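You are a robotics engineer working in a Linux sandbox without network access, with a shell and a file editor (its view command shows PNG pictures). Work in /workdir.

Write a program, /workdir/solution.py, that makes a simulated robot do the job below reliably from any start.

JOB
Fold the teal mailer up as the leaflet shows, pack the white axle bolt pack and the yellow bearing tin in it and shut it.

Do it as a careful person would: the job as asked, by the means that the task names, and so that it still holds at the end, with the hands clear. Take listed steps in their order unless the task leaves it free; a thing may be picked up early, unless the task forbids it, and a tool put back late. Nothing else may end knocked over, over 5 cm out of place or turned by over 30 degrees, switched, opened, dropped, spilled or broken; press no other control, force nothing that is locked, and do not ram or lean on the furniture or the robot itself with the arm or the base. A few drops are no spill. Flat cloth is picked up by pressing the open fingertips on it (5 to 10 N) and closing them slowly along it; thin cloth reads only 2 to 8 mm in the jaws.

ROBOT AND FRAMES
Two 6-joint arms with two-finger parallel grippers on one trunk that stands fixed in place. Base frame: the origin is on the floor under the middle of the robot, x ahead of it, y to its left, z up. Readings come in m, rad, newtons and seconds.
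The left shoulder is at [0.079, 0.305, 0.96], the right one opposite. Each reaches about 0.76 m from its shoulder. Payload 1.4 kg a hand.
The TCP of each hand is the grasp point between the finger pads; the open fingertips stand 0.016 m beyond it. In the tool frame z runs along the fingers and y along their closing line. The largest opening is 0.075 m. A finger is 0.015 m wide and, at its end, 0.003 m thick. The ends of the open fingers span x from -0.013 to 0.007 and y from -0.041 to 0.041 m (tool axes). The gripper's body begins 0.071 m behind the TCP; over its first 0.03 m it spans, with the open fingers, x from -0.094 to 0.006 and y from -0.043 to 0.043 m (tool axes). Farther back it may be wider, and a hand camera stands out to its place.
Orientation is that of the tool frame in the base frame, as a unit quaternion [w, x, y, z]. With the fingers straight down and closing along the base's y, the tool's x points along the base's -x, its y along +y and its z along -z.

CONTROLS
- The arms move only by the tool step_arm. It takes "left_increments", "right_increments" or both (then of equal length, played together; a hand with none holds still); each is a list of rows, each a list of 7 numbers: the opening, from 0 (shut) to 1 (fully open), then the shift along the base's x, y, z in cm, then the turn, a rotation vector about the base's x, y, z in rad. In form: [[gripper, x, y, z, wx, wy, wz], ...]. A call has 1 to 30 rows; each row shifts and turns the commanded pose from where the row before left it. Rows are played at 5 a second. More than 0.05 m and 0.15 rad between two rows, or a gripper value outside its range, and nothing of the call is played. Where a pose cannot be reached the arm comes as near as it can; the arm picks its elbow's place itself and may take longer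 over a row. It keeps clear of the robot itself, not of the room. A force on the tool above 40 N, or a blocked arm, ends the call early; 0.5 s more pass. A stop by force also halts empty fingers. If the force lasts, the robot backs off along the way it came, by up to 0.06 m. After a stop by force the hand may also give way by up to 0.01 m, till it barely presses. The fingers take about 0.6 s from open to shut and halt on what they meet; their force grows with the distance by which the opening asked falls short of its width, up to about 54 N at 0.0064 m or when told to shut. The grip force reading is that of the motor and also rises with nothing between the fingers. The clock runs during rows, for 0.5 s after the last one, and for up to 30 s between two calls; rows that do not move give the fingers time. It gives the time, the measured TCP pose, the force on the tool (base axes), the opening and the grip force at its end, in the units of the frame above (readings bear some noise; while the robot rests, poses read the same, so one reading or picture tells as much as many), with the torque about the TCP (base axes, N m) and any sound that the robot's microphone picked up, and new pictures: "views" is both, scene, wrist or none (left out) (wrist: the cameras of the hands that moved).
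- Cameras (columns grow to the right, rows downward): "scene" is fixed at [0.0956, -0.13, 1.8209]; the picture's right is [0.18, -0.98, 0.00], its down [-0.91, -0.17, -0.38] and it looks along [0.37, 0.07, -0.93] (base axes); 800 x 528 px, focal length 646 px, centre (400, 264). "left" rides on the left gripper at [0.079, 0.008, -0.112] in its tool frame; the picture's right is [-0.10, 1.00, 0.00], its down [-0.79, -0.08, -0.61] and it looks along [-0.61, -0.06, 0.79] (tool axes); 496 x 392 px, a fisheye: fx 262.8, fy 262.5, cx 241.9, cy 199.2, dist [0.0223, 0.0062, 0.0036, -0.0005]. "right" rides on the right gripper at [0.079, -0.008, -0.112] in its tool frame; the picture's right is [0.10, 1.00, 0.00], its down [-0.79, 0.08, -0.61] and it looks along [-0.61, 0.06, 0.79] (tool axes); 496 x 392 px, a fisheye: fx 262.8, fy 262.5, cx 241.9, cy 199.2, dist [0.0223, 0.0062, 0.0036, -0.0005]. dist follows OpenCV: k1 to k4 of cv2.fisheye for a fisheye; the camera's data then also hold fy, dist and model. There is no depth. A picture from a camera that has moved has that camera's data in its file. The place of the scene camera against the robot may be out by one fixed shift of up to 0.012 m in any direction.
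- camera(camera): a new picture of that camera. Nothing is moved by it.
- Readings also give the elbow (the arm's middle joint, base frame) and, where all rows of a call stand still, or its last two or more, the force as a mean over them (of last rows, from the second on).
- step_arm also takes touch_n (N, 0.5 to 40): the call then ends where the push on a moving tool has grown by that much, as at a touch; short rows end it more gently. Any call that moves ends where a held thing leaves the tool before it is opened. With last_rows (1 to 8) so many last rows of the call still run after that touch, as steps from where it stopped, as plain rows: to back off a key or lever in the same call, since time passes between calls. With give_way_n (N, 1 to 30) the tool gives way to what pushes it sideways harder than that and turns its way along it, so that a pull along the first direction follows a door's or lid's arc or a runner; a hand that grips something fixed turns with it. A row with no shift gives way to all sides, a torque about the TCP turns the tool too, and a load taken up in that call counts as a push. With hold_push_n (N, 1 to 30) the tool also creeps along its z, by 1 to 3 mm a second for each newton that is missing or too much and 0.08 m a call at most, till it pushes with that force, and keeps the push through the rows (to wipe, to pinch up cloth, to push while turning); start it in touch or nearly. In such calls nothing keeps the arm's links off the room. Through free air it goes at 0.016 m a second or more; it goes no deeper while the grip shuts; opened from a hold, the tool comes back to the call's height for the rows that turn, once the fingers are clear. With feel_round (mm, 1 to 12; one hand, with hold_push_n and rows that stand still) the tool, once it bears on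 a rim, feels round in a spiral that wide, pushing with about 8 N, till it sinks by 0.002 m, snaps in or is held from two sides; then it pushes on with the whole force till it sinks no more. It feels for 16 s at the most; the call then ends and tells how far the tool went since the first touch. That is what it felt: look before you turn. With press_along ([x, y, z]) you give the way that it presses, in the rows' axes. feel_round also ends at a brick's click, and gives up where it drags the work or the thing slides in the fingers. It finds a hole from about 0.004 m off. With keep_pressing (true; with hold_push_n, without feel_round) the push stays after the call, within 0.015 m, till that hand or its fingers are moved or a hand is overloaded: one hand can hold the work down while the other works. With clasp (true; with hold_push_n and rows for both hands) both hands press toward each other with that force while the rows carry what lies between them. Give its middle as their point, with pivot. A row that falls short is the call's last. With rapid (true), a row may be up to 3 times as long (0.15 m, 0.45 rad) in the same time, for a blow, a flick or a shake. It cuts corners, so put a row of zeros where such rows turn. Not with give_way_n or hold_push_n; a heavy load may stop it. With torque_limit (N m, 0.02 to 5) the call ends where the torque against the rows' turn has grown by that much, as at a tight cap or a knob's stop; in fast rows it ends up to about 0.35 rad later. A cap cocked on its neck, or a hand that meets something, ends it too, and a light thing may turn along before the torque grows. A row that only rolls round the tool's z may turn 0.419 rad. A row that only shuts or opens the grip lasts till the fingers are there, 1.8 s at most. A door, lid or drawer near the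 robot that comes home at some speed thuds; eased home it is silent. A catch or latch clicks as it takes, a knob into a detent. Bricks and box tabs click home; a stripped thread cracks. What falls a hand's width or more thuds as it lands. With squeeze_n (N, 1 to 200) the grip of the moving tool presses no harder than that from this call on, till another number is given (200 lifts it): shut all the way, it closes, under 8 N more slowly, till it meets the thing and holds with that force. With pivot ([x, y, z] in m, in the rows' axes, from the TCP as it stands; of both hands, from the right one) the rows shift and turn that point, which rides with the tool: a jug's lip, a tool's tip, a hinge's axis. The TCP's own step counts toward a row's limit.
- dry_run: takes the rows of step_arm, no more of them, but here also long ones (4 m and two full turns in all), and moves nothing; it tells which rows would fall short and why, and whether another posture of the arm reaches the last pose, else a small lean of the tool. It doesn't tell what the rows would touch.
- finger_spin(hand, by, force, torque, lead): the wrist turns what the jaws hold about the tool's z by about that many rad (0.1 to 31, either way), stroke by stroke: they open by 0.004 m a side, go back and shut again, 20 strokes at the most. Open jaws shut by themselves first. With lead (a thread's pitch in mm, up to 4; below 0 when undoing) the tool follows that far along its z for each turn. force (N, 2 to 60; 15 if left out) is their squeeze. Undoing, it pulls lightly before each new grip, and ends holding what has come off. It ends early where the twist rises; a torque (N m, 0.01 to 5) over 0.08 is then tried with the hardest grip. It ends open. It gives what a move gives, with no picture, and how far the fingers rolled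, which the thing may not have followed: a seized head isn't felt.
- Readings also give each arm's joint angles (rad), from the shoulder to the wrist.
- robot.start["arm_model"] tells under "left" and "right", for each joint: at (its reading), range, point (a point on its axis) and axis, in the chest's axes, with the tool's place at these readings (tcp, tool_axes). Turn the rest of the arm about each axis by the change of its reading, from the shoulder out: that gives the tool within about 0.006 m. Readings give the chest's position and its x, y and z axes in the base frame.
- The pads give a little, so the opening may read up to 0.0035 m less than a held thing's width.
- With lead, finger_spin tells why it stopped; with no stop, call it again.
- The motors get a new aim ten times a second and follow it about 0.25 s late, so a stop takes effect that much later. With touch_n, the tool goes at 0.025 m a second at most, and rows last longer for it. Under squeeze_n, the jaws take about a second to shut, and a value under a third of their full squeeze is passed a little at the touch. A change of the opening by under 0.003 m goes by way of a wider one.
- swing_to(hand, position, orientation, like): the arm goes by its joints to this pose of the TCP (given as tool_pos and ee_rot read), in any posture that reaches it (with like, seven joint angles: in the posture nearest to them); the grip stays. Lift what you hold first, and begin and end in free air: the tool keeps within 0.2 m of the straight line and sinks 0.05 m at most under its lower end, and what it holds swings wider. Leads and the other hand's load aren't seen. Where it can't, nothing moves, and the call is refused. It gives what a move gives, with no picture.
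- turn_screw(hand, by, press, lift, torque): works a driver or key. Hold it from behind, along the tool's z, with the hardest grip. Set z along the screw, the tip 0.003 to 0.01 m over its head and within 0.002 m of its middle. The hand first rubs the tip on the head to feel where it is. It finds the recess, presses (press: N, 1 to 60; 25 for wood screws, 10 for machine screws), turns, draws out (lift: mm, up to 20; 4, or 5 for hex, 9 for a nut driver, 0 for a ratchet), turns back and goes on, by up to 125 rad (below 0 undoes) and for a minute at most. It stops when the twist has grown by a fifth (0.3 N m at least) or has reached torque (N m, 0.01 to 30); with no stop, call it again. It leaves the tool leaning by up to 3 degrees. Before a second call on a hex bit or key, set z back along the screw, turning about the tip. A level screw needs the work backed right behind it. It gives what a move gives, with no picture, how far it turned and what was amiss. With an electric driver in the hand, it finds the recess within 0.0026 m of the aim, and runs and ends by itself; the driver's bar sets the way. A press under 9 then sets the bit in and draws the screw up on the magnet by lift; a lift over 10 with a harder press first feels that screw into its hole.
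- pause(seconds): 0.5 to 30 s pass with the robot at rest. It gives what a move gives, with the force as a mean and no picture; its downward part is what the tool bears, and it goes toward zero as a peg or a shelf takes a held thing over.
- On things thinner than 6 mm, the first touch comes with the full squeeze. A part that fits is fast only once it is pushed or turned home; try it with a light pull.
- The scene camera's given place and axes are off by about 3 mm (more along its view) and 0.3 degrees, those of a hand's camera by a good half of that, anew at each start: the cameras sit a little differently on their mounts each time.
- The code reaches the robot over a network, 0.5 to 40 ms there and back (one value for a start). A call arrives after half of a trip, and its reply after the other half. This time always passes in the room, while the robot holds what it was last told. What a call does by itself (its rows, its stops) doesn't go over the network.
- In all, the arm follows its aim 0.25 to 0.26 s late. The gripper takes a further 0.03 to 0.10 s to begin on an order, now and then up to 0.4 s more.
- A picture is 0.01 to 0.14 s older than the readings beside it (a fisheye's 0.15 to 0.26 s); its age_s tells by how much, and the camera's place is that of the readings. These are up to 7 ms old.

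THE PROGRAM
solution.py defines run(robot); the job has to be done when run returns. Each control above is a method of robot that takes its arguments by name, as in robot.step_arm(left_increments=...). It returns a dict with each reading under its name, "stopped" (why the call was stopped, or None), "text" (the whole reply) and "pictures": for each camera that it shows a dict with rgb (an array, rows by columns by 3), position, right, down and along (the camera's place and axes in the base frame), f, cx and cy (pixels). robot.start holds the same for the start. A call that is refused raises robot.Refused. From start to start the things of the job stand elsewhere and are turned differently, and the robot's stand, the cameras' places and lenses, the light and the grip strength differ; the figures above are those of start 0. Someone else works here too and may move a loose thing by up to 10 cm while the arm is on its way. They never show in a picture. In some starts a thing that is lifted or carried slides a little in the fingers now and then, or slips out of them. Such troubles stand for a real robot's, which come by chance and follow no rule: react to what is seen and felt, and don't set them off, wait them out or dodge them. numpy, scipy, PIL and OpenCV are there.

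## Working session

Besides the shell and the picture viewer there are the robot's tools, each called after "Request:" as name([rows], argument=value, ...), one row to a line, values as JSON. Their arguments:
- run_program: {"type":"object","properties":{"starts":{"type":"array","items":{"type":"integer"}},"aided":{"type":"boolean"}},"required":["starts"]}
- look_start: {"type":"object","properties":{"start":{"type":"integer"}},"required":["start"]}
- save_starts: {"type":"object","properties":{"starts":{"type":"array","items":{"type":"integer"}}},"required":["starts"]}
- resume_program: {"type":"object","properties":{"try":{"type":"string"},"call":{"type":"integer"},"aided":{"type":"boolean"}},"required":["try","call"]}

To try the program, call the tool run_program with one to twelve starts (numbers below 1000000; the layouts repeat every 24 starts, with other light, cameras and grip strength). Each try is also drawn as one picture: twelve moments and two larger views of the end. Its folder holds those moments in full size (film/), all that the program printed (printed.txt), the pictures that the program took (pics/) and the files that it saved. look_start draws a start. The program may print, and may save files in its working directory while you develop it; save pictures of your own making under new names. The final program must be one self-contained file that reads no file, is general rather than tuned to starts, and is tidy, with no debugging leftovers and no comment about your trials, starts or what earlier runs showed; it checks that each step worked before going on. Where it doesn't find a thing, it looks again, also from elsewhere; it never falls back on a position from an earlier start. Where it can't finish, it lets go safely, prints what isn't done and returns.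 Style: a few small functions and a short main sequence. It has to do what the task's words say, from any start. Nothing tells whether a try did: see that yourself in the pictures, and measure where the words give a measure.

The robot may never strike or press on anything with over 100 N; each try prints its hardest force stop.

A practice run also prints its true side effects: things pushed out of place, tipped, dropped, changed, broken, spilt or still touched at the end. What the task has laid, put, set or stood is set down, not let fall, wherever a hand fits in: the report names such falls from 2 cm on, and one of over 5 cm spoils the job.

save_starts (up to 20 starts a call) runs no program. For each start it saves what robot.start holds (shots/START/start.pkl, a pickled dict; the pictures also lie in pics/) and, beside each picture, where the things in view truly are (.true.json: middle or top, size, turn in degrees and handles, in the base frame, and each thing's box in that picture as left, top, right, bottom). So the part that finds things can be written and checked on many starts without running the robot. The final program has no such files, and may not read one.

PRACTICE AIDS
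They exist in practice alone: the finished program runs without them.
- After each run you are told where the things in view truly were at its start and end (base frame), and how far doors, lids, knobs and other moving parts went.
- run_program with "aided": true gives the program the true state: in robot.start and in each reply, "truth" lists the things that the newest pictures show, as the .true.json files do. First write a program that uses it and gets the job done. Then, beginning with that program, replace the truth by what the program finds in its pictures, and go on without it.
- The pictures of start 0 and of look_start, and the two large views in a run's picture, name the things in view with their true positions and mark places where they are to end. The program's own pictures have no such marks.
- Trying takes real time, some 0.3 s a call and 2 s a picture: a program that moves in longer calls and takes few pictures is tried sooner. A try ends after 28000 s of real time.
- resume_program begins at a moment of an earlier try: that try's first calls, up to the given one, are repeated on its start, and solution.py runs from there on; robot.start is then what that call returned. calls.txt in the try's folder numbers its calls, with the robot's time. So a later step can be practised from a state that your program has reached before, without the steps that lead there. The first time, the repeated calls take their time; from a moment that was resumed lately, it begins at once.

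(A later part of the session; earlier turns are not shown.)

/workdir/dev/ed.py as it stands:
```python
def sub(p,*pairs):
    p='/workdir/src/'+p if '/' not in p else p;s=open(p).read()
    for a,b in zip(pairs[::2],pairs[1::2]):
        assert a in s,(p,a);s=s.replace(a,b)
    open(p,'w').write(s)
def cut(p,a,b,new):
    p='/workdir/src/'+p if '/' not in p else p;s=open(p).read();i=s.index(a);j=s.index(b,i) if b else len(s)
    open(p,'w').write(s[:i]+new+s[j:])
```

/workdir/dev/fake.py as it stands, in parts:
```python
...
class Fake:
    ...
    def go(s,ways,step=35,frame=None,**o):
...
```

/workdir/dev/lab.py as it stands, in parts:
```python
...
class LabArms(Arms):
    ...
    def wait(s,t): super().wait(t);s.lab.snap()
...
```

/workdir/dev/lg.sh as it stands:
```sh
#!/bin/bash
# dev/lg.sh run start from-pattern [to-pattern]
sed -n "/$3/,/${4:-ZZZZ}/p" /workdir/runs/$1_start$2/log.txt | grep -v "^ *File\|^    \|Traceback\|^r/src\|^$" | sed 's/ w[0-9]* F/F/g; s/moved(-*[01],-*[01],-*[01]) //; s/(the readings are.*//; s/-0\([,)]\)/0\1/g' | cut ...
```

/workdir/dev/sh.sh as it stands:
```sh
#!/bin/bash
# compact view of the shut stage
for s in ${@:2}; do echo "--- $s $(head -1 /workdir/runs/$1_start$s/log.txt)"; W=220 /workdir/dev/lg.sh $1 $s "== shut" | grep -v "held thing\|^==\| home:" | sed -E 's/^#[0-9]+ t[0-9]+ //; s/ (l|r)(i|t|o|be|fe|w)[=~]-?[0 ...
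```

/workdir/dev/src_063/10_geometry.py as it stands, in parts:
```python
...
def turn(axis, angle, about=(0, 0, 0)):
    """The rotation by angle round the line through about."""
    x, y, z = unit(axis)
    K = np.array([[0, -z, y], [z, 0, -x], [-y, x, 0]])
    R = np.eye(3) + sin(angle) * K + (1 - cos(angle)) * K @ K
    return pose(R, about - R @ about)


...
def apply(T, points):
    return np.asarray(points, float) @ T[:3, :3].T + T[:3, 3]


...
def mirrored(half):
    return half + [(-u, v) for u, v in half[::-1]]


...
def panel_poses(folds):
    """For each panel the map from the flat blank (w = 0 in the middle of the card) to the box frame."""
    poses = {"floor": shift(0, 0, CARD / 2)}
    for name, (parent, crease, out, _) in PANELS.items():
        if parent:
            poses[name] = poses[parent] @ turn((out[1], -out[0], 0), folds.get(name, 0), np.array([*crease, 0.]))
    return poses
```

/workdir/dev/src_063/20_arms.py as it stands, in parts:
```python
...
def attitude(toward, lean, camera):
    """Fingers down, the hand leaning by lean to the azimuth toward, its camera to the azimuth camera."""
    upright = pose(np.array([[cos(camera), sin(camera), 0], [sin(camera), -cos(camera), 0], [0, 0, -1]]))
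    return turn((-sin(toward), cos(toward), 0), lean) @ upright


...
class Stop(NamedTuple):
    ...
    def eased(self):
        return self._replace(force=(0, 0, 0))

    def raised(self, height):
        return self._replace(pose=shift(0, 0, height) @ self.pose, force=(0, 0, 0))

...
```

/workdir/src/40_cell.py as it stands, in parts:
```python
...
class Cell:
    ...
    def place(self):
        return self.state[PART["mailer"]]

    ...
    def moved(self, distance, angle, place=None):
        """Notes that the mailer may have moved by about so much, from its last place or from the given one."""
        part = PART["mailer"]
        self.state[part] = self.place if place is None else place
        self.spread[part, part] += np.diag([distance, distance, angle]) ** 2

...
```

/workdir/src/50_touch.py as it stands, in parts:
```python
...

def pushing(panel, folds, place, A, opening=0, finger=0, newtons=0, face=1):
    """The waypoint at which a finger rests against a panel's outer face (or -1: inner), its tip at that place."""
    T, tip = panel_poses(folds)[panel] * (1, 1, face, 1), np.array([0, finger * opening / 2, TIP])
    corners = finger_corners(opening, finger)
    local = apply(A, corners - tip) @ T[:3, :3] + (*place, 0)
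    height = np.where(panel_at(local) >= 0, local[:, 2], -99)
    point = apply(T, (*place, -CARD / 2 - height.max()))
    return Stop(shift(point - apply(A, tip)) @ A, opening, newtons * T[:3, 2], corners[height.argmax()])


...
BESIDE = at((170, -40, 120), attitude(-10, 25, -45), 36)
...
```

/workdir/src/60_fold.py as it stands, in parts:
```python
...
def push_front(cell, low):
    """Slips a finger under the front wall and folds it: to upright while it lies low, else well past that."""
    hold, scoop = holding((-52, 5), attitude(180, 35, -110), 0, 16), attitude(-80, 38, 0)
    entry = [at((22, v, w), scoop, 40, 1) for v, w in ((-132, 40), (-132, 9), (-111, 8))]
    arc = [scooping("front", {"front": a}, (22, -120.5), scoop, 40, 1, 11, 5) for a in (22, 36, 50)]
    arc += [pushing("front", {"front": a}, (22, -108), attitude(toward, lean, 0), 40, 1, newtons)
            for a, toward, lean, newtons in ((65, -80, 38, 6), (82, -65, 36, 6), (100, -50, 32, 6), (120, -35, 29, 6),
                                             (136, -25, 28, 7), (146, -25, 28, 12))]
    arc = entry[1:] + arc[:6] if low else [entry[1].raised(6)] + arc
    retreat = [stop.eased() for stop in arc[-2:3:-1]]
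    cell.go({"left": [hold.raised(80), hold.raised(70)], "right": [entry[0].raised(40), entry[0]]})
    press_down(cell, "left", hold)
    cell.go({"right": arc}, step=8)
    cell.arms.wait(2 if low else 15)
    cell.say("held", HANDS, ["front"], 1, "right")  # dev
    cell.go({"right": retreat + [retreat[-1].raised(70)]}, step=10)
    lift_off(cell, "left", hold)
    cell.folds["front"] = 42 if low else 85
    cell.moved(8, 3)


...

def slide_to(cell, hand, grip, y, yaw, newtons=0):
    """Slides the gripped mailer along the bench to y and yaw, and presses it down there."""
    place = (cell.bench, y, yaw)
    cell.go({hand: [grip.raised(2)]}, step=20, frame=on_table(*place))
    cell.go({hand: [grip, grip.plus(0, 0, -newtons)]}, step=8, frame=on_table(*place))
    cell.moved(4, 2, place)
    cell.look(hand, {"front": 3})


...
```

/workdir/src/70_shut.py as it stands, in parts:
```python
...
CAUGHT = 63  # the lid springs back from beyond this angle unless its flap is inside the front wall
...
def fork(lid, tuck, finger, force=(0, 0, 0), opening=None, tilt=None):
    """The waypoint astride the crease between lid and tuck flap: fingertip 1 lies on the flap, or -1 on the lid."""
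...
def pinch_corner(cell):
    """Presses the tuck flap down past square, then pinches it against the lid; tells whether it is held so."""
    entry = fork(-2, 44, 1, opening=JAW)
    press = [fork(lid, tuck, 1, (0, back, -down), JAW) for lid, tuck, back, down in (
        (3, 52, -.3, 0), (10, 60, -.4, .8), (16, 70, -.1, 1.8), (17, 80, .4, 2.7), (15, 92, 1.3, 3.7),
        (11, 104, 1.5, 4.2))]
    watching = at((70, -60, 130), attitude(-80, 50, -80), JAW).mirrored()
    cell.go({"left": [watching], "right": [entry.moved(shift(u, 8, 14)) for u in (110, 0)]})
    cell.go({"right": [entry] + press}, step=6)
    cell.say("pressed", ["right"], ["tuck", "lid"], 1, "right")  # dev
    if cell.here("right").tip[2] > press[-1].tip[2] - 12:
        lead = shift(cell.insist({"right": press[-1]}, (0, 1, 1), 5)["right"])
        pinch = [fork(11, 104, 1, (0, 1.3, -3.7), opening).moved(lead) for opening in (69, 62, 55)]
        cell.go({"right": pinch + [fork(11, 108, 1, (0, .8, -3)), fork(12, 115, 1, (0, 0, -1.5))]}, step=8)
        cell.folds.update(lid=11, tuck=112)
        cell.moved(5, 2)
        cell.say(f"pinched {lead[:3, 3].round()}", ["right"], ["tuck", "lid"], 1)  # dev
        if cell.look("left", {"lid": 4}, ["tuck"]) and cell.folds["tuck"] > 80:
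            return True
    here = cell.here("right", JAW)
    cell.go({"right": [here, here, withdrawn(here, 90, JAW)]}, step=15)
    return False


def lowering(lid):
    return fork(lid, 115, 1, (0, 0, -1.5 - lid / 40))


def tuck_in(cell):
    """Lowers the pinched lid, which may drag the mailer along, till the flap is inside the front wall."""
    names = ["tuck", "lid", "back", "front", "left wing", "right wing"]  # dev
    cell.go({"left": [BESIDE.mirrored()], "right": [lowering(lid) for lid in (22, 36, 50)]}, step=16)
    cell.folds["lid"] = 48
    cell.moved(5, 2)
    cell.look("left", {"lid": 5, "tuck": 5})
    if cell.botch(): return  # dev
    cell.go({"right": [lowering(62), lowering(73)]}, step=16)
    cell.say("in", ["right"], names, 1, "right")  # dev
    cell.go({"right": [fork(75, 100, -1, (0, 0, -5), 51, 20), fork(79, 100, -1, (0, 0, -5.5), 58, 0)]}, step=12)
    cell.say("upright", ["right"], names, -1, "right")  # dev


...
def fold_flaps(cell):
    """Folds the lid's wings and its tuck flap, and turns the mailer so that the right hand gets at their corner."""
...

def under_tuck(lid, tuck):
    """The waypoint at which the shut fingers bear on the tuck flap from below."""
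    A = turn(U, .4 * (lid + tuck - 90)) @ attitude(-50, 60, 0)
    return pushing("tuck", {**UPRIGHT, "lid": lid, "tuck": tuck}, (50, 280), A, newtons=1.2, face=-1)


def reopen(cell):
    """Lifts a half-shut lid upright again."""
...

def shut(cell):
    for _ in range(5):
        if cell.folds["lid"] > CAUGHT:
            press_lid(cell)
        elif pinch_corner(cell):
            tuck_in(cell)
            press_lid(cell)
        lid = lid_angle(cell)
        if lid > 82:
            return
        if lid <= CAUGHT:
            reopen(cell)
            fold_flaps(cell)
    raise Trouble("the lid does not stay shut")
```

```bash
cd /workdir; diff dev/src_063/70_shut.py src/70_shut.py | grep -v "^>" | cut -c1-160 | head -90; for s in 70 71 72 73 77 78 80 86; do dev/sh.sh 064 $s | cut -c1-110 | grep -v look | sed -n '1p;5,11p'; done
```

```text
24c24
<     newtons = np.interp(angle, (55, 90, 120, 160), (0, 3, 4, 2))
---
39c39
<     cell.go({hand: sided(hand, *map(curling, (60, 80, 100, 120, 140, 155, 155)))}, step=8)
---
76,84c76,80
<     ajar = max(0, cell.folds["lid"] - 4)
< 
<     def astride(lid, tuck, back=0, down=0, opening=JAW):
<         return fork(ajar + lid, tuck, 1, apply(turn(U, ajar), (0, back, -down)), opening)
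< 
<     entry = astride(-2, 44)
<     press = [astride(*stage) for stage in ((3, 52, -.3, 0), (10, 60, -.4, .8), (16, 70, -.1, 1.8), (17, 80, .4, 2.7),
<                                            (15, 92, 1.3, 3.7), (11, 104, 1.5, 4.2))]
<     watching = at((70, -60 - ajar, 130), attitude(-80, 50, -80), JAW).mirrored()
---
90,92c86,88
<         pinch = [astride(11, 104, 1.3, 3.7, opening).moved(lead) for opening in (69, 62, 55)]
<         cell.go({"right": pinch + [astride(11, 108, .8, 3, None), astride(12, 115, 0, 1.5, None)]}, step=8)
<         cell.folds.update(lid=ajar + 11, tuck=112)
---
99d94
<     cell.folds.update(lid=ajar + 3, tuck=62)
103,104c98,99
< def lowering(cell, *angles):
<     return [fork(lid, 115, 1, (0, 0, -1.5 - lid / 40)) for lid in angles if lid > cell.folds["lid"]]
---
110,111c105,106
<     cell.go({"left": [BESIDE.mirrored()], "right": lowering(cell, 22, 36, 50)}, step=16)
<     cell.folds["lid"] = max(48, cell.folds["lid"])
---
115c110
<     cell.go({"right": lowering(cell, 62, 73)}, step=16)
---
132d126
<     cell.folds.update(lid=90, tuck=90)
172a167,200
180,184c208,209
<         stand_by(cell)
<         cell.moved(8, 3)
<         cell.say("end", [], None, 0, "scene")  # dev
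<         lid = cell.angle("right", "lid", {"front": 3})
<         if lid > 83.5:
---
187,189c212
<             cell.folds["tuck"] = 65
<             cell.track("right", {"lid": 4, "tuck": 8})
<         if lid < 20:
---
--- 70 botch 56 variant 1 ['left']
end: box(5,-8,-4) lid=28 tuck=74
pressed: r[36,-26,119] box(1,12,7) tuck=97 lid=30
pinched [0. 0. 0.]: r[32,-24,123]
  | 417 right hand out of reach, approached as far as the arm can: row 5 (row 5: the arm would meet the robot'
in: r[31,-37,88] box(0,-21,-3) tuck=131 lid=36
  | 419 right hand out of reach, approached as far as the arm can: row 1 (row 1: the arm would meet the robot'
upright: r[32,3,113] box(0,-22,-3) tuck=101 lid=34
--- 71 botch 60 variant 1 ['right']
end: box(9,1,-3) lid=38 tuck=65
pressed: r[42,-32,107] box(-3,29,10) tuck=83 lid=50
pinched [0. 0. 0.]: r[39,-34,109]
end: box(0,-2,-1) lid=38 tuck=65
pressed: r[39,-35,110] box(-2,25,8) tuck=84 lid=49
pinched [0. 0. 0.]: r[37,-34,109]
end: box(0,-2,-1) lid=38 tuck=65
--- 72 botch 52 variant 0 []
end: box(2,-6,-4) lid=25 tuck=73
pressed: r[34,-26,127] box(4,8,4) tuck=108 lid=35
pinched [  0. -15.   9.]: r[33,-21,126]
end: box(3,-38,3) lid=9 tuck=71
pressed: r[33,-13,148] box(5,-4,0) tuck=116 lid=22
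pinched [ 0. -1.  9.]: r[35,-9,145]
in: r[29,-49,66] box(1,-2,-2) tuck=125 lid=70
--- 73 botch 66 variant 0 ['left']
end: box(5,-12,-5) lid=37 tuck=72
pressed: r[36,-34,107] box(2,18,8) tuck=91 lid=41
pinched [  0. -19.  11.]: r[27,-22,125]
in: r[27,-39,76] box(-5,-20,-3) tuck=125 lid=45
upright: r[29,18,110] box(-5,-20,-3) tuck=112 lid=22
shut: r[144,-47,204] box(-7,-50,-2) lid=11 tuck=75
end: box(-7,-50,-2) lid=11 tuck=75
--- 77 botch 52 variant 1 []
end: box(4,-4,-2) lid=26 tuck=72
pressed: r[30,-23,122] box(3,16,7) tuck=104 lid=36
pinched [0. 0. 0.]: r[29,-20,122]
in: r[28,-49,59] box(1,-1,0) tuck=123 lid=73
upright: r[29,-11,72] box(2,-4,-1) tuck=93 lid=85
shut: r[143,-47,194] box(2,-4,-1) lid=91 tuck=88
end: box(2,-4,-1) lid=91 tuck=88
--- 78 botch 73 variant 1 ['right']
end: box(3,-12,-4) lid=44 tuck=68
pressed: r[37,-38,91] box(0,24,8) tuck=84 lid=51
pinched [0. 0. 0.]: r[32,-45,95]
in: r[32,-57,57] box(-2,12,4) tuck=78 lid=79
upright: r[35,-18,74] box(-2,12,4) tuck=59 lid=84
shut: r[146,-51,200] box(-3,11,4) lid=54 tuck=54
end: box(-3,11,4) lid=54 tuck=54
--- 80 botch 73 variant 0 ['left']
end: box(8,-13,-6) tuck=69 lid=44
--- 86 botch 60 variant 0 ['right']
end: box(2,-8,-3) lid=33 tuck=70
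pressed: r[35,-30,114] box(1,18,9) tuck=94 lid=42
pinched [  0. -18.  12.]: r[27,-28,125]
in: r[26,-41,74] box(-2,-19,-2) tuck=131 lid=51
upright: r[24,9,97] box(-6,-28,-3) tuck=131 lid=36
shut: r[149,-56,198] box(-3,-64,-1) lid=15 tuck=88
end: box(-3,-64,-1) lid=15 tuck=88
```

```bash
cd /workdir; python3 - <<'E'
exec(open('dev/ed.py').read())
cut('70_shut.py','def under_tuck(','def shut(cell):','')
sub('70_shut.py','''        if lid <= CAUGHT:
            reopen(cell)
            fold_flaps(cell)
''','''        if lid < 16:
            fold_flaps(cell)
''','''    entry = fork(-2, 44, 1, opening=JAW)
    press = [fork(lid, tuck, 1, (0, back, -down), JAW) for lid, tuck, back, down in (
        (3, 52, -.3, 0), (10, 60, -.4, .8), (16, 70, -.1, 1.8), (17, 80, .4, 2.7), (15, 92, 1.3, 3.7),
        (11, 104, 1.5, 4.2))]
    watching = at((70, -60, 130), attitude(-80, 50, -80), JAW).mirrored()
''','''    ajar = max(0, cell.folds["lid"] - 4)

    def astride(lid, tuck, back=0, down=0, opening=JAW):
        return fork(ajar + lid, tuck, 1, apply(turn(U, ajar), (0, back, -down)), opening)

    entry = astride(-2, 44)
    press = [astride(*stage) for stage in ((3, 52, -.3, 0), (10, 60, -.4, .8), (16, 70, -.1, 1.8), (17, 80, .4, 2.7),
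                                           (15, 92, 1.3, 3.7), (11, 104, 1.5, 4.2))]
    watching = at((70, -60 - ajar, 130), attitude(-80, 50, -80), JAW).mirrored()
''','''        pinch = [fork(11, 104, 1, (0, 1.3, -3.7), opening).moved(lead) for opening in (69, 62, 55)]
        cell.go({"right": pinch + [fork(11, 108, 1, (0, .8, -3)), fork(12, 115, 1, (0, 0, -1.5))]}, step=8)
        cell.folds.update(lid=11, tuck=112)
''','''        pinch = [astride(11, 104, 1.3, 3.7, opening).moved(lead) for opening in (69, 62, 55)]
        cell.go({"right": pinch + [astride(11, 108, .8, 3, None), astride(12, 115, 0, 1.5, None)]}, step=8)
        cell.folds.update(lid=ajar + 11, tuck=112)
''','''    cell.go({"left": [BESIDE.mirrored()], "right": [lowering(lid) for lid in (22, 36, 50)]}, step=16)
    cell.folds["lid"] = 48
''','''    halfway = [lowering(lid) for lid in (22, 36, 50) if lid > cell.folds["lid"]]
    cell.go({"left": [BESIDE.mirrored()], "right": halfway}, step=16)
    cell.folds["lid"] = max(48, cell.folds["lid"])
''')
sub('50_touch.py',''', newtons=0, face=1):
    """The waypoint at which a finger rests against a panel's outer face (or -1: inner), its tip at that place."""
    T, tip = panel_poses(folds)[panel] * (1, 1, face, 1), np''',''', newtons=0):
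    """The waypoint at which a finger rests against a panel's outer face, its tip at that place."""
    T, tip = panel_poses(folds)[panel], np''')
E
diff dev/src_063/50_touch.py src/50_touch.py; cat src/55_arrange.py
```

```text
14,15c14,15
< def pushing(panel, folds, place, A, opening=0, finger=0, newtons=0, gap=0):
<     """The waypoint at which a finger rests against a panel's outer face, its tip at that place of the blank."""
---
> def pushing(panel, folds, place, A, opening=0, finger=0, newtons=0):
>     """The waypoint at which a finger rests against a panel's outer face, its tip at that place."""
20c20
<     point = apply(T, (*place, -CARD / 2 - gap - height.max()))
---
>     point = apply(T, (*place, -CARD / 2 - height.max()))


# ---------------------------------------------------------------- finding and carrying

ASIDE = {"left": 370, "right": -540}


def rest(cell, places=ASIDE, x=250):
    """Takes the hands, open and fingers down, high above the table's front edge at these y."""
    cell.fly({hand: [at((x, y, 215), attitude(0, 0, 180), JAW)] for hand, y in places.items()}, TOP)


def search(cell, hands):
    """Maps of the table from one viewpoint after another."""
    yield Map(cell.view("scene"))
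    for share, x in ((1, 250), (.4, 270), (.75, 330)):
        rest(cell, {hand: share * ASIDE[hand] for hand in hands}, x)
        for camera in ("scene", *hands):
            yield Map(cell.view(camera))


def survey(cell):
    """Finds the table's edge and the blank, and has both hands learn their errors by looking at it."""
    rest(cell)
    for table in search(cell, HANDS):
        cell.edge = cell.edge or table.front_edge()
        place = table.mailer({}, (450, -50), 330, np.arange(0, 360, 6))
        if place is not None:
            cell.moved(20, 3, place)
            return calibrate(cell, 150)
    raise Trouble("the teal mailer was not found")


def calibrate(cell, height):
    for toward, lean, camera in ((-30, 5, -50), (0, 25, -80), (-70, 20, -10)):
        x, y = np.clip(cell.place[:2], (390, -70), (460, 70))
        stop = at((140, -20, height), attitude(toward, lean, camera), JAW)
        cell.go({hand: sided(hand, stop) for hand in HANDS}, frame=on_table(x, y, -90))
        for hand in HANDS:
            cell.track(hand)
    cell.look("scene")


def find(cell, item):
    for table in search(cell, [item.hand]):
        place = table.item(item)
        if place is not None:
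            return place
    raise Trouble(f"the {item.name} was not found")


def grasping(x, y, camera, floor=0):
    """The waypoint at which the fingers are round an item, leaning to the camera's side to clear the open lid."""
    return at((x - 3 * cos(camera), y - 3 * sin(camera), floor + 8), attitude(camera, 28, camera), JAW)


def homeward(hand, point):
    """The azimuth and the distance from a point to the foot of the hand's arm."""
    x, y = np.array([60, -300 * SIDE[hand]]) - point[:2]
    return np.degrees(np.arctan2(y, x)), np.hypot(x, y)


def grasp_of(item, place):
    home, _ = homeward(item.hand, place)
    return grasping(*place[:2], home + (wrap(place[2] - home, 180) if item is PACK else 0))


def holds(cell, hand):
    return cell.arms.width(hand) > 15


def pick(cell, item):
    """Goes over the item, looks at it from there and grips it; gives the grasp."""
    hand, place = item.hand, find(cell, item)
    for _ in range(6):
        grasp = grasp_of(item, place)
        cell.go({hand: [grasp.raised(130), grasp.raised(80)]}, frame=TOP)
        seen = Map(cell.view(hand)).item(item)
        if seen is not None and np.linalg.norm(seen[:2] - place[:2]) < 25:
            grasp = grasp_of(item, seen)
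            cell.go({hand: [grasp.raised(40), grasp]}, step=20, frame=TOP)
            cell.say(f"at {item.name[0]} {seen}", [hand])  # dev
            cell.grip(hand, 0, squeeze_n=200)
            grasp = grasp._replace(opening=0)
            cell.go({hand: [grasp.raised(14)]}, step=10, frame=TOP)
            if holds(cell, hand):
                cell.load = hand, grasp
                return grasp
            cell.go({hand: [grasp._replace(opening=JAW).raised(h) for h in (14, 14, 130)]}, frame=TOP)
            seen = None
        place = find(cell, item) if seen is None else seen
    raise Trouble(f"the {item.name} could not be gripped")


def set_down(cell, hand, grasp, frame):
    """Lowers what the hand holds till it stands, lets go and rises."""
    cell.go({hand: [grasp._replace(opening=0).raised(h) for h in (8, -2, -2)]}, step=8, frame=frame)
    cell.say("down", [hand])  # dev
    free = grasp._replace(opening=min(JAW, cell.arms.width(hand) + 16))
    cell.go({hand: [free.raised(h) for h in (0, 0, 0, 0, 25, 50, 115)]}, frame=frame)
    cell.load = None


def parking(cell, item):
    """Where an item is out of the way of the blank and of the arms while they fold it."""
    return np.array((cell.bench, -505) if item is PACK else (cell.bench + 180, 390))


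def park(cell, item):
    hand, spot = item.hand, parking(cell, item)
    for _ in range(4):
        if np.linalg.norm(find(cell, item)[:2] - spot) < 30:
            return
        grasp = pick(cell, item)
        x, y, _ = grasp.tip
        way = [grasping(spot[0], y, 180) if item is PACK else grasping(x, spot[1], 180), grasping(*spot, 180)]
        cell.go({hand: [stop._replace(opening=0).raised(14) for stop in way]}, step=25, frame=TOP)
        set_down(cell, hand, way[-1], TOP)
        rest(cell, {hand: ASIDE[hand] * .6})
    raise Trouble(f"the {item.name} could not be set aside")


def bring_in(cell, item, inside):
    """Carries the item, close above the table, to the mailer's side, then over the wall onto its floor."""
    hand = item.hand
    inside = cell.spoil(item, inside)  # dev
    beside = inside.moved(shift(SIDE[hand] * 160, -10, -CARD))
    pick(cell, item)
    cell.track("scene")
    cell.go({hand: [beside.raised(14)]}, step=25)
    cell.load = hand, beside.moved(inverse(TOP) @ cell.box)
    cell.track("scene")
    if holds(cell, hand):
        cell.go({hand: [beside.raised(82), inside.raised(79), inside.raised(8)]}, step=25)
        set_down(cell, hand, inside, cell.box)
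    else:
        cell.load = None
        cell.go({hand: [beside._replace(opening=JAW).raised(h) for h in (14, 14, 130)]})


def shift_inside(cell, item, place, inside):
    """Grips the item where it lies in the mailer and sets it down at its proper spot."""
    grasp = grasping(*place[:2], -90 + (wrap(place[2] + 90, 180) if item is PACK else 0), CARD)
    around = grasp._replace(opening=2 * item.solid[:, 1].max() + 19)
    cell.go({item.hand: [around.raised(115), around.raised(40), around]}, step=20)
    cell.grip(item.hand, 0)
    set_down(cell, item.hand, inside, cell.box)


def place_in_box(cell, item):
    """The item's u, v and yaw."""
    view = cell.view(item.hand)
    view.hide(apply(cell.box, block((-98, 98), (-66, -58), (0, 62))))
    place = Map(view).item(item)
    x, y, yaw = find(cell, item) if place is None else place
    return np.array([*apply(inverse(cell.box), (x, y, TABLE))[:2], yaw - cell.place[2]])


def stow(cell, item):
    """Sets the item on the mailer's floor, on its hand's side, clear of where the wings and the tuck flap will go."""
    inside = grasping(36 * SIDE[item.hand], 5, -90, CARD)._replace(opening=0)
    place = None
    for _ in range(5):
        if place is None or (abs(place[:2]) > (98, 61.5)).any():
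            bring_in(cell, item, inside)
        else:
            shift_inside(cell, item, place, inside)
        place = place_in_box(cell, item)
        cell.say(f"packed {place.round()} {cell.truth(item)}", [item.hand])  # dev
        outline = apply(on_table(*place), item.solid)
        if abs(outline[:, 0]).max() < 84 and outline[:, 1].min() > -43 and place[1] < 50:
            return cell.go({item.hand: [inside.moved(shift(SIDE[item.hand] * 160, -10, 127))._replace(opening=JAW)]})
    raise Trouble(f"the {item.name} does not lie right in the mailer")


# ---------------------------------------------------------------- laying the blank straight

MIDDLE = np.array([0, 86, 0])
PADS = [(u, v, CARD) for u, v in [(0, 264)] + mirrored([(193, 0), (123, -86), (123, 86), (108, 192), (55, -90)])]


def stroke(cell, goal, angle):
    """The blank's poses while it turns by up to angle toward the goal, and the best two places to press it at."""
    left = wrap(goal[2] - cell.place[2])
    start = apply(cell.box, MIDDLE)
    end = apply(on_table(*goal), MIDDLE) if abs(left) < angle else np.array([max(408, cell.edge + 145), 0, TABLE])
    swing = np.clip(left, -angle, angle)
    poses = [shift(start + t * (end - start)) @ turn(W, cell.place[2] + t * swing) @ shift(-MIDDLE)
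             for t in np.linspace(0, 1, 5)]
    x, y = np.moveaxis([apply(T, PADS)[:, :2] for T in poses], 2, 0)
    room = np.minimum(x - max(cell.edge + 20, 260), 660 - x).min(0)
    apart = (y[:, :, None] - y[:, None]).min(0) - 170
    margin = np.minimum(np.minimum(room[:, None], room), apart / 2) + apart / 20
    pair = np.unravel_index(margin.argmax(), margin.shape)
    return margin.max(), poses, dict(zip(HANDS, pair))


def reaching(hand, point):
    """Fingers down, the hand leaning toward its arm's foot the more the farther the point is."""
    home, distance = homeward(hand, point)
    return attitude(home, np.interp(distance, (330, 640), (0, 36)), 180)


def drag(cell, poses, pads):
    """Presses a fingertip of each hand on the blank and slides it through the poses."""
    ways, world = {}, np.eye(4)
    for hand, pad in pads.items():
        path = np.array([apply(T, PADS[pad]) for T in poses])
        pull = 4.5 * (path[-1] - path[0]) / max(np.linalg.norm(path[-1] - path[0]), 6)
        ways[hand] = [at(p, reaching(hand, p), force=pull * (i > 0) + (0, 0, -10)) for i, p in enumerate(path)]
    cell.go({hand: [way[0].raised(90), way[0].raised(12)] for hand, way in ways.items()}, frame=world)
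    cell.go({hand: [way[0].raised(0), way[0]] for hand, way in ways.items()}, step=8, frame=world)
    cell.say("pressed")  # dev
    cell.go({hand: way[1:] + way[-1:] for hand, way in ways.items()}, step=14, frame=world)
    cell.insist({hand: way[-1] for hand, way in ways.items()}, (1, 1, 0), 5, world)
    cell.say("dragged")  # dev
    cell.fly({hand: [way[-1]._replace(force=(0, 0, -4)), way[-1].raised(10), way[-1].raised(90)]
              for hand, way in ways.items()}, world)
    cell.moved(10, 4, (*poses[-1][:2, 3], yaw_of(poses[-1])))


def start_place(cell):
    """Where the hands can get at the blank's front wall."""
    return np.array([max(426, cell.edge + 108), -15, -92])


def misplacement(cell):
    """How far the blank is from there, as a share of what is allowed."""
    return max(abs(wrap(cell.place - start_place(cell), np.array([9999, 9999, 360]))) / (18, 32, 7))


def lay_straight(cell):
    """Slides and turns the blank until its front wall faces the robot."""
    for attempt in range(10):
        cell.track("scene")
        if misplacement(cell) < (.7 if attempt < 6 else 1):
            return calibrate(cell, 90)
        plans = [stroke(cell, start_place(cell), angle) for angle in (62, 45, 30)]
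        drag(cell, *next((plan for plan in plans if plan[0] > 10), plans[-1])[1:])
    raise Trouble("the blank could not be laid straight")
```

```bash
cd /workdir; for s in 79 89; do W=200 dev/lg.sh 065 $s "== " | grep -B5 -A6 "40 N" | cut -c1-180 | head -14; done; for s in 79 81 82 83 84 85 87 88 89 90; do echo -n "$s: "; grep -c "FAIL\|RESCUED" <(sed '/== shut/,$d' runs/065_start$s/log.txt) | tr '\n' ' '; grep -o "pressed: r.*" <(sed '/== fold_back/,$d' runs/065_start$s/log.txt) | wc -l; done
```

```text
  look92 r 0.80 moved(0,-2,0) box(3,2,0) front:7(10)
#98 t150 held: l[-53,10,3]F[2,1,-18] r[30,-59,41]F[-2,7,0] box(7,15,6) front=69
  look103 r 0.34 FAIL box(7,14,6) front:62(36)
  look105 r 0.84 box(3,-1,1) front:35(36)
  look106 r 0.84 box(3,-1,1) front:35(36)
  | 110 stopped in row 8 (right hand): the force on the tool passed its limit at 40 N 
#112 t177 held: l[-55,3,6]F[-1,-2,-1] r[20,-126,9]F[0,0,-1] box(3,-1,1) front=33
  look117 r 0.48 FAIL box(6,8,5) front:50(36)
  look119 r 0.90 box(2,0,0) front:35(36)
  look120 r 0.89 box(2,0,0) front:35(36)
#126 t207 held: l[-55,9,3]F[4,2,-21] r[22,-58,45]F[-1,7,-1] box(4,5,3) front=86
  look131 r 0.82 moved(4,4,3) box(2,1,1) front:48(47)
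#461 t867 reopened: r[51,45,188]F[1,0,0] box(3,7,3,t16,z17) lid=19 tuck=46 back=91
  look464 r 0.84 moved(19,28,15) box(-1,-2,0) lid:30(32) tuck:65(52)
#467 t881 reopened: r[51,56,194]F[-1,2,1] box(0,3,1,t19,z21) lid=17 tuck=44 back~91
  look470 r 0.88 moved(17,29,16) box(-2,-1,1) lid:29(31) tuck:65(52)
  look473 r 0.93 moved(-35,10,-4) box(-2,0,0) front:90(87)
  | 474 stopped in row 4 (right hand): the force on the tool passed its limit at 40 N 
  look479 r 0.74 moved(-49,30,-2) box(-1,-1,0) front:89(87)
  look485 r 0.11 FAIL box(-50,38,-4) front:89(85)
  look487 r 0.81 moved(-49,41,-7) box(-1,-3,3) front:89(85)
',x) for x in a],'from call',c.base+len(c.spy.log),'place',c.place.round());f(c,*a);c.snap();c.save()
<run_path>.Trouble: the front wall could not be gripped
79: 3 1
81: 0 3
82: 2 1
83: 1 1
84: 0 1
85: 1 1
87: 1 1
88: 0 1
89: 2 2
90: 1 1
```

```bash
cd /workdir; grep -n "^ *1\(07\|08\|09\|10\|11\)\b" runs/065_start79/calls.txt | cut -c1-700; W=200 dev/lg.sh 065 79 "== fold_front" "== fold_back" | cut -c1-150 | head -14; grep -l "at 40 N" runs/0[56]*/log.txt | while read f; do echo -n "$f: "; grep -B30 -m1 "at 40 N" $f | grep "^==" | tail -1 | cut -c1-20 | tr '\n' ' '; grep -A1 -m1 "at 40 N" $f | cut -c1-100 | tr '\n' ' '; echo; done
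```

```text
107:107 168.1 s step_arm
108:108 169.0 s step_arm
109:109 172.0 s step_arm
110:110 174.1 s step_arm
111:111 176.6 s pause
== fold_front from call 81 place [430. -18. -89.]
  look84 r 0.86 box(3,1,0) front:5(0)
#86 t126 pressed: r[39,-54,5]F[-1,2,-23]
#87 t129 shut: r[40,-55,4]F[-1,3,-23]
#89 t133 rocked: r[40,-54,6]F[0,1,-22] box(3,0,0) front=31
  look92 r 0.80 moved(0,-2,0) box(3,2,0) front:7(10)
#98 t150 held: l[-53,10,3]F[2,1,-18] r[30,-59,41]F[-2,7,0] box(7,15,6) front=69
  look103 r 0.34 FAIL box(7,14,6) front:62(36)
  look105 r 0.84 box(3,-1,1) front:35(36)
  look106 r 0.84 box(3,-1,1) front:35(36)
  | 110 stopped in row 8 (right hand): the force on the tool passed its limit at 40 N 
#112 t177 held: l[-55,3,6]F[-1,-2,-1] r[20,-126,9]F[0,0,-1] box(3,-1,1) front=33
  look117 r 0.48 FAIL box(6,8,5) front:50(36)
  look119 r 0.90 box(2,0,0) front:35(36)
runs/050_start14/log.txt: == fold_front from c   | 106 stopped in row 2 (right hand): the force on the tool passed its limit at 40 N (the readings  #106 t150 shut: r[41,-54,7] w69 F[1,0,-1] 
runs/050_start8/log.txt: == fold_front from c   | 121 stopped in row 16 (right hand): the force on the tool passed its limit at 40 N (the readings #122 t190 rocked: r[44,-59,5] w61 F[2,-2,0] box(-1,3,0) front=14 
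runs/056_start0/log.txt: == lay_straight from   | 41 stopped in row 18 (left hand): the force on the tool passed its limit at 40 N (the readings a #44 t62 dragged [array([-38.,  9.,  0.]),array([-9., 3., 0.])]: l[-391,-9,2] w0 F[-4,-6,-8] r[-9,-47 
runs/057_start21/log.txt: == shut from call 39   | 468 stopped in row 3 (left hand): the force on the tool passed its limit at 40 N (the readings a   look473 l 0.01 FAIL moved(0,0,0) box(63,40,12) front:88(88) 
runs/059_start41/log.txt: == build_side right    | 196 stopped in row 5 (right hand): the force on the tool passed its limit at 40 N (the readings  #198 t383 down: l[-58,-67,29] w2 F[9,2,-22] r[206,-8,10] w0 F[-3,0,-2] box(-9,-4,1) ro=5 rt=4 ri=4 r 
runs/059_start42/log.txt: == fold_front from c   | 85 stopped in row 3 (right hand): the force on the tool passed its limit at 40 N (the readings a #85 t118 shut: r[42,-54,8] w66 F[3,-1,0] 
runs/063_start56/log.txt: == build_side right    | 288 stopped in row 2 (left hand): the force on the tool passed its limit at 40 N (the readings a #288 t536 seat -8: r[82,-21,31] w3 F[-4,0,-3] 
runs/063_start58/log.txt: == fold_front from c   | 94 stopped in row 10 (right hand): the force on the tool passed its limit at 40 N (the readings  #94 t132 shut: r[40,-66,4] w49 F[1,-1,-1] 
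runs/063_start60/log.txt: == shut from call 37   | 414 stopped in row 4 (right hand): the force on the tool passed its limit at 40 N (the readings    look419 r 0.76 moved(-31,-6,-8) box(2,0,-0) front:87(85) 
runs/065_start79/log.txt: == fold_front from c   | 110 stopped in row 8 (right hand): the force on the tool passed its limit at 40 N (the readings  #112 t177 held: l[-55,3,6] w0 F[-1,-2,-1] r[20,-126,9] w40 F[0,0,-1] box(3,-1,1) front=33 
runs/065_start89/log.txt: == shut from call 43   | 474 stopped in row 4 (right hand): the force on the tool passed its limit at 40 N (the readings    look479 r 0.74 moved(-49,30,-2) box(-1,-1,0) front:89(87) 
```

```bash
cd /workdir; python3 - <<'E'
exec(open('dev/ed.py').read())
sub('60_fold.py','''    arc = entry[1:] + arc[:6] if low else [entry[1].raised(6)] + arc
    retreat = [stop.eased() for stop in arc[-2:3:-1]]
''','''    under = entry[1:] if cell.folds["front"] < 25 else [entry[1].raised(6)]
    arc = arc[:6] if low else arc
    retreat = [stop.eased() for stop in arc[-2:1 if low else 2:-1]]
''','''    cell.go({"right": arc}, step=8)
    cell.arms.wait(2 if low''','''    cell.go({"right": under + arc}, step=8)
    cell.arms.wait(2 if low''')
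sub('60_fold.py','arc[-2:1 if low else 2:-1]','arc[-2:2 - low:-1]')
E
python3 - <<'E'
# old vs new retreat indices
arc=list(range(9));e=['e1','e2']
o=e+arc[:6];print(o[-2:3:-1],arc[:6][-2:2-True:-1]);o=['e']+arc;print(o[-2:3:-1],arc[-2:2-False:-1])
E
python3 dev/t.py 220 2>&1 | head -30; python3 dev/build.py; grep -n "botch\|spoil\|miss(\|say(\|# dev" solution.py; python3 - <<'E'
import re,ast
s=open('/workdir/solution.py').read();t=ast.parse(s)
for n in ast.walk(t):
    if isinstance(n,(ast.FunctionDef,ast.ClassDef)) and len(re.findall(r'\b'+n.name+r'\b',s))<2: print('unused',n.name)
for n in t.body:
    if isinstance(n,ast.Assign):
        for q in ast.walk(n.targets[0]):
            if isinstance(q,ast.Name) and len(re.findall(r'\b'+q.id+r'\b',s))<2: print('unused',q.id)
E
awk 'length>120{print FILENAME": "FNR}' solution.py; cat src/30_vision.py
```

```text
[4, 3, 2] [4, 3, 2]
[7, 6, 5, 4, 3] [7, 6, 5, 4, 3]
Traceback (most recent call last):
  File "/workdir/dev/t.py", line 22, in <module>
    if __name__=='__main__': whole(int(sys.argv[1]))
                             ~~~~~^^^^^^^^^^^^^^^^^^
  File "/workdir/dev/t.py", line 20, in whole
    pry_front(c);push_front(c,True);c.go({"left": sided("left", BESIDE), "right": [prying(5, JAW, JAW).raised(50)]});push_front(c,False);c.go({"left": sided("left", BESIDE), "right": [prying(5, JAW, JAW).raised(70)]});stand_by(c);fold_back(c);build_side(c,'right');build_side(c,'left');c.folds['lid']=0;fold_flaps(c);shut(c);globals()['seat_tabs']=_s
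                 ~~~~~~~~~~^^^^^^^^
  File "/workdir/src/60_fold.py", line 36, in push_front
    under = entry[1:] if cell.folds["front"] < 25 else [entry[1].raised(6)]
                         ~~~~~~~~~~^^^^^^^^^
KeyError: 'front'
1639 lines; longest 120
unused run


# ---------------------------------------------------------------- pictures

class View:
    """One picture with its camera."""

    def __init__(self, picture):
        self.camera = pose(np.c_[picture["right"], picture["down"], picture["along"]],
                           1000 * np.array(picture["position"]))
        self.focal = np.array([picture["f"], picture.get("fy", picture["f"])])
        self.centre = np.array([picture["cx"], picture["cy"]]) - .5
        self.lens = picture.get("dist")
        self.rgb = cv2.GaussianBlur(picture["rgb"].astype(np.float32), (0, 0), .7)
        r, g, b = np.moveaxis(self.rgb, 2, 0)
        self.teal = (g - r) / (g + r + 12)
        self.light = np.log(g + b + 12)
        self.hidden = np.zeros(g.shape, np.uint8)

    def bend(self, angle):
        k, t = self.lens, angle ** 2
        return angle * (1 + t * (k[0] + t * (k[1] + t * (k[2] + t * k[3]))))

    def pixels(self, points):
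        q = apply(inverse(self.camera), points)
        if self.lens is None:
            return self.centre + self.focal * q[..., :2] / np.maximum(q[..., 2:], 1)
        radius = np.linalg.norm(q[..., :2], axis=-1, keepdims=True) + 1e-9
        return self.centre + self.focal * q[..., :2] / radius * self.bend(np.arctan2(radius, q[..., 2:]))

    def rays(self, pixels):
        q = (np.asarray(pixels, float) - self.centre) / self.focal
        ahead = np.ones_like(q[..., :1])
        if self.lens is not None:
            angle = radius = np.linalg.norm(q, axis=-1, keepdims=True) + 1e-9
            for _ in range(5):
                angle = angle * radius / self.bend(angle)
            q, ahead = q / radius * np.sin(angle), np.cos(angle)
        return np.concatenate([q, ahead], -1) @ self.camera[:3, :3].T

    def sample(self, image, pixels, outside=0):
        at = np.asarray(pixels, np.float32).reshape(len(pixels), -1, 2)
        how = cv2.INTER_NEAREST if image.dtype == np.uint8 else cv2.INTER_LINEAR
        found = cv2.remap(image, at, None, how, borderMode=cv2.BORDER_CONSTANT, borderValue=outside)
        return found.reshape(np.shape(pixels)[:-1] + image.shape[2:])

    def hide(self, points):
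        """Marks what lies behind the convex hull of the points as unknown."""
        points = points[apply(inverse(self.camera), points)[:, 2] > 5]
        if len(points) > 2:
            cv2.fillConvexPoly(self.hidden, cv2.convexHull(np.int32(self.pixels(points).clip(-3000, 3000))), 1)


def block(x, y, z):
    return np.array([(a, b, c) for a in np.linspace(*x, 3) for b in np.linspace(*y, 3) for c in np.linspace(*z, 3)])


def hide_hand(view, hand, T, width, own):
    """Hides the hand and its arm in the view; own tells that the camera rides on this hand."""
    m = 1.5 if own else 8
    for s in (-1, 1):
        levels = [block((back - m, 6 + m), (s * (width / 2 - m), s * (width / 2 + thick + m)), (z + m, z + m))
                  for z, back, thick in ((16, -3, 1), (9, -11, 4), (-24, -38, 14), (-66, -97, 27))]
        for lower, upper in zip(levels, levels[1:]):
            view.hide(apply(T, np.vstack([lower, upper])))
    for y in range(-45, 45, 15):
        view.hide(apply(T, block((-100 - m, 6 + m), (y - m, y + 15 + m), (-100, -66 + m))))
    found = None if own else joints(hand, T)
    if found:
        elbow, knuckle, wrist = found[1]
        ball = block((-38, 38), (-38, 38), (-38, 38))
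        view.hide(apply(T, block((-20, 105), (-25, 25), (-140, -95))))
        chain = [np.array([80, -300 * SIDE[hand], 960]), elbow, knuckle, wrist, apply(T, [-44, 0, -100])]
        for a, b in zip(chain, chain[1:]):
            view.hide(np.vstack([a + ball, (a + b) / 2 + ball, b + ball]))


# ---------------------------------------------------------------- the mailer in pictures

NAMES = list(PANELS)
REACHES = (40, 30, 20, 14, 9, 6, 4, 3, 3)


def build_outline(spacing=4.0):
    """Points along all panel borders: place, way along, way out, panel; and a map of the flat blank."""
    place, along, out, owner = [], [], [], []
    flat = np.full((1000, 1000), -1, np.int8)
    for k, (_, _, _, outline) in enumerate(PANELS.values()):
        corners = np.array(outline, float)
        cv2.fillPoly(flat, [np.int32(8 * (2 * corners + (500, 300)))], k, shift=3)
        hand = np.sign(cv2.contourArea(np.float32(corners), True))
        for a, b in zip(corners, np.roll(corners, -1, 0)):
            n = int(np.linalg.norm(b - a) / spacing)
            for t in (np.arange(n) + .5) / max(n, 1):
                d = unit(b - a)
                place.append([*(a + t * (b - a)), 0])
                along.append([*d, 0])
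                out.append([hand * d[1], -hand * d[0], 0])
                owner.append(k)
    return np.array(place), np.array(along), np.array(out), np.array(owner), flat


EDGE_PLACE, EDGE_ALONG, EDGE_OUT, EDGE_OWNER, FLAT = build_outline()
CARRIES = np.eye(len(NAMES), dtype=bool)
for child, name in enumerate(NAMES[1:], 1):
    CARRIES[:, child] |= CARRIES[:, NAMES.index(PANELS[name][0])]


def panel_at(places):
    """The panel at each place of the flat blank, or -1."""
    cell = np.rint((2 * places[:, :2] + (500, 300)).clip(0, 999)).astype(int)
    return FLAT[cell[:, 1], cell[:, 0]]


def placed_panels(view, box, folds):
    """The pose of each panel's face that is turned to the camera, and which face it is (1: inner)."""
    poses = [box @ T for T in panel_poses(folds).values()]
    faces = np.array([np.sign((view.camera[:3, 3] - T[:3, 3]) @ T[:3, 2]) for T in poses])
    return np.array([T @ shift(0, 0, f * CARD / 2) for T, f in zip(poses, faces)]), faces


def cast(view, poses, pixels):
    """The panel that each pixel shows, or -1."""
    rays = view.rays(pixels)
    seen, depth = np.full(len(rays), -1), np.full(len(rays), np.inf)
    for k, T in enumerate(poses):
        eye, way = apply(inverse(T), view.camera[:3, 3]), rays @ T[:3, :3]
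        t = -eye[2] / np.where(way[:, 2] == 0, 1e-9, way[:, 2])
        hit = (t > 0) & (t < depth) & (panel_at(eye + t[:, None] * way) == k)
        seen[hit], depth[hit] = k, t[hit]
    return seen


def visible_edges(view, box, folds):
    """The border points in sight: place, pixel, pixel normal, panel, and the panel beyond (-1: none)."""
    poses, faces = placed_panels(view, box, folds)
    R = poses[EDGE_OWNER, :3, :3]
    place = np.einsum("nij,nj->ni", R, EDGE_PLACE) + poses[EDGE_OWNER, :3, 3]
    pixel = view.pixels(place)
    along, out = (view.pixels(place + np.einsum("nij,nj->ni", R, way)) - pixel for way in (EDGE_ALONG, EDGE_OUT))
    normal = along[:, ::-1] * (1, -1) / (np.linalg.norm(along, axis=1, keepdims=True) + 1e-9)
    normal *= np.sign((normal * out).sum(1, keepdims=True))
    keep = view.sample(view.hidden, pixel, 1) == 0
    place, pixel, normal, owner = place[keep], pixel[keep], normal[keep], EDGE_OWNER[keep]
    if not keep.any():
        return place, pixel, normal, owner, owner
    inner, beyond, farther = cast(view, poses, np.vstack([pixel + d * normal for d in (-1.5, 2, 6)])).reshape(3, -1)
    beyond = np.where(beyond < 0, farther, beyond)
    facing = poses[:, :3, 2] * faces[:, None]
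    alike = (beyond >= 0) & (faces[owner] == faces[beyond]) & ((facing[owner] * facing[beyond]).sum(1) > cos(25))
    keep = (inner == owner) & ~alike
    return place[keep], pixel[keep], normal[keep], owner[keep], beyond[keep]


def edge_strengths(view, pixel, normal, beyond, reach):
    """How much each step along the normals, up to reach pixels, looks like the border: 0 to 1."""
    line = pixel[:, None] + np.arange(-reach - 3, reach + 4)[:, None] * normal[:, None]
    teal, light = view.sample(view.teal, line), view.sample(view.light, line)
    covered = view.sample(view.hidden, line, 1) > 0
    inside, outside = teal[:, :-6], teal[:, 6:]
    rim = (teal[:, 2:-4] - teal[:, 4:-2]) / .12 * (outside < .09)
    step = abs(light[:, 2:-4] - light[:, 4:-2] + light[:, 1:-5] - light[:, 5:-1]) / .4 * (outside > .09)
    strength = np.where(beyond[:, None] < 0, rim, step) * (inside > .12) * ~(covered[:, :-6] | covered[:, 6:])
    return strength.clip(0, None)


def find_edges(view, pixel, normal, beyond, reach):
    """How far along its normal each border point truly lies, and the trust in it."""
    strength = edge_strengths(view, pixel, normal, beyond, reach)
    steps = np.arange(-reach, reach + 1)
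    peak = (strength >= np.roll(strength, 1, 1)) & (strength >= np.roll(strength, -1, 1))
    best = (np.minimum(strength, 1) * peak * (1 - .5 * abs(steps) / reach) + .01 * strength).argmax(1)
    a, b, c = (strength[np.arange(len(best)), (best + d).clip(0, 2 * reach)] for d in (-1, 0, 1))
    offset = steps[best] + ((c - a) / (2 * np.maximum(2 * b - a - c, 1e-6))).clip(-.5, .5)
    return offset, np.where(b > .25, np.minimum(b, 1), 0) * np.where(beyond < 0, 1, .5)


def blurred(view, box, folds, pixel):
    """Which pixels lie by a panel that is seen edge-on, so that its cut edge hides the outline."""
    poses = placed_panels(view, box, folds)[0][EDGE_OWNER]
    place = np.einsum("nij,nj->ni", poses[:, :3, :3], EDGE_PLACE) + poses[:, :3, 3]
    sight = place - view.camera[:3, 3]
    edge_on = abs((sight * poses[:, :3, 2]).sum(1)) < sin(12) * np.linalg.norm(sight, axis=1)
    return KDTree(view.pixels(place[edge_on])).query(pixel)[0] < 5 if edge_on.any() else np.zeros(len(pixel), bool)


def fit_mailer(view, believed, box, folds, spread, loose, reaches):
    """Draws the model, from the pose box, onto the picture's edges.

    spread is the covariance of its shift and turn from the believed pose, loose tells how far each crease may be off.
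    Gives the box, the folds, the share of outline points that fit, and what the picture tells of the box.
    """
    folds, creases = dict(folds), [NAMES.index(n) for n in loose]
    prior = block_diag(np.linalg.inv(spread), *[d ** -2. for d in loose.values()])
    moved = np.r_[difference(box, believed), np.zeros(len(loose))]
    for reach in reaches:
        place, pixel, normal, owner, beyond = visible_edges(view, box, folds)
        if len(place) < 12:
            return box, folds, 0.0, np.zeros((6, 6))
        offset, trust = find_edges(view, pixel, normal, beyond, reach)
        trust = trust * np.where(beyond < 0, 1, min(1, (6 / reach) ** 2))
        pull = np.stack([((view.pixels(place + e) - pixel) * normal).sum(1) for e in np.eye(3)], 1)
        columns = [pull, np.radians(np.cross(place - box[:3, 3], pull))]
        poses = panel_poses(folds)
        for k in creases:
            _, crease, out, _ = PANELS[NAMES[k]]
            T = box @ poses[NAMES[k]]
            swing = np.cross(T[:3, :3] @ (out[1], -out[0], 0), place - apply(T, [*crease, 0]))
            columns.append(np.radians((swing * pull).sum(1) * CARRIES[k, owner])[:, None])
        J, change = np.hstack(columns), np.zeros(len(prior))
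        for scale in np.geomspace(reach, max(reach / 5, .8), 6):
            weight = trust / (1 + ((offset - J @ change) / scale) ** 2) ** 2 / (3 * scale) ** 2
            known = (J.T * weight) @ J + prior
            change = np.linalg.solve(known, (J.T * weight) @ offset - prior @ moved)
        moved += change
        box = nudged(box, change[:6])
        for k, d in zip(creases, change[6:]):
            folds[NAMES[k]] = folds.get(NAMES[k], 0) + d
    fits = (trust > 0) & (abs(offset - J @ change) < np.maximum(1.6, 1.5 * np.linalg.norm(pull, axis=1)))
    telling = (beyond < 0) & (fits | ~blurred(view, box, folds, pixel))
    share = fits[telling].sum() / (telling.sum() + 10)
    return box, folds, share, np.linalg.inv(np.linalg.inv(known)[:6, :6]) - prior[:6, :6]


def cover(view, box, folds):
    """By how many the teal pixels under the model outnumber the others."""
    shape = np.zeros_like(view.hidden)
    for k, T in enumerate(panel_poses(folds).values()):
        cv2.fillPoly(shape, [np.int32(view.pixels(apply(box @ T, EDGE_PLACE[EDGE_OWNER == k])).round())], 1)
    under = (shape > 0) & (view.hidden == 0)
    return 2 * np.count_nonzero(view.teal[under] > .09) - np.count_nonzero(under)


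def support(view, box, folds, name):
    """How well the picture shows the borders of a panel and of those that it carries."""
    _, pixel, normal, owner, beyond = visible_edges(view, box, folds)
    own = CARRIES[NAMES.index(name), owner]
    if not own.any():
        return 0
    return (edge_strengths(view, pixel[own], normal[own], beyond[own], 3).max(1).clip(0, 1) - .45).sum()


def scan_crease(view, box, folds, name, expected, sharp):
    """The crease's angle that explains the picture best; the expected one where it shows no difference."""
    def score(angle):
        trial = {**folds, name: angle}
        return cover(view, box, trial) / 30 + (sharp and support(view, box, trial, name)) - abs(angle - expected) / 30

    angles = expected + np.arange(-120, 121, 3 if sharp else 6)
    return max(angles[(angles > -25) & (angles < (93 if name in ("front", "back") else 120))], key=score)
```

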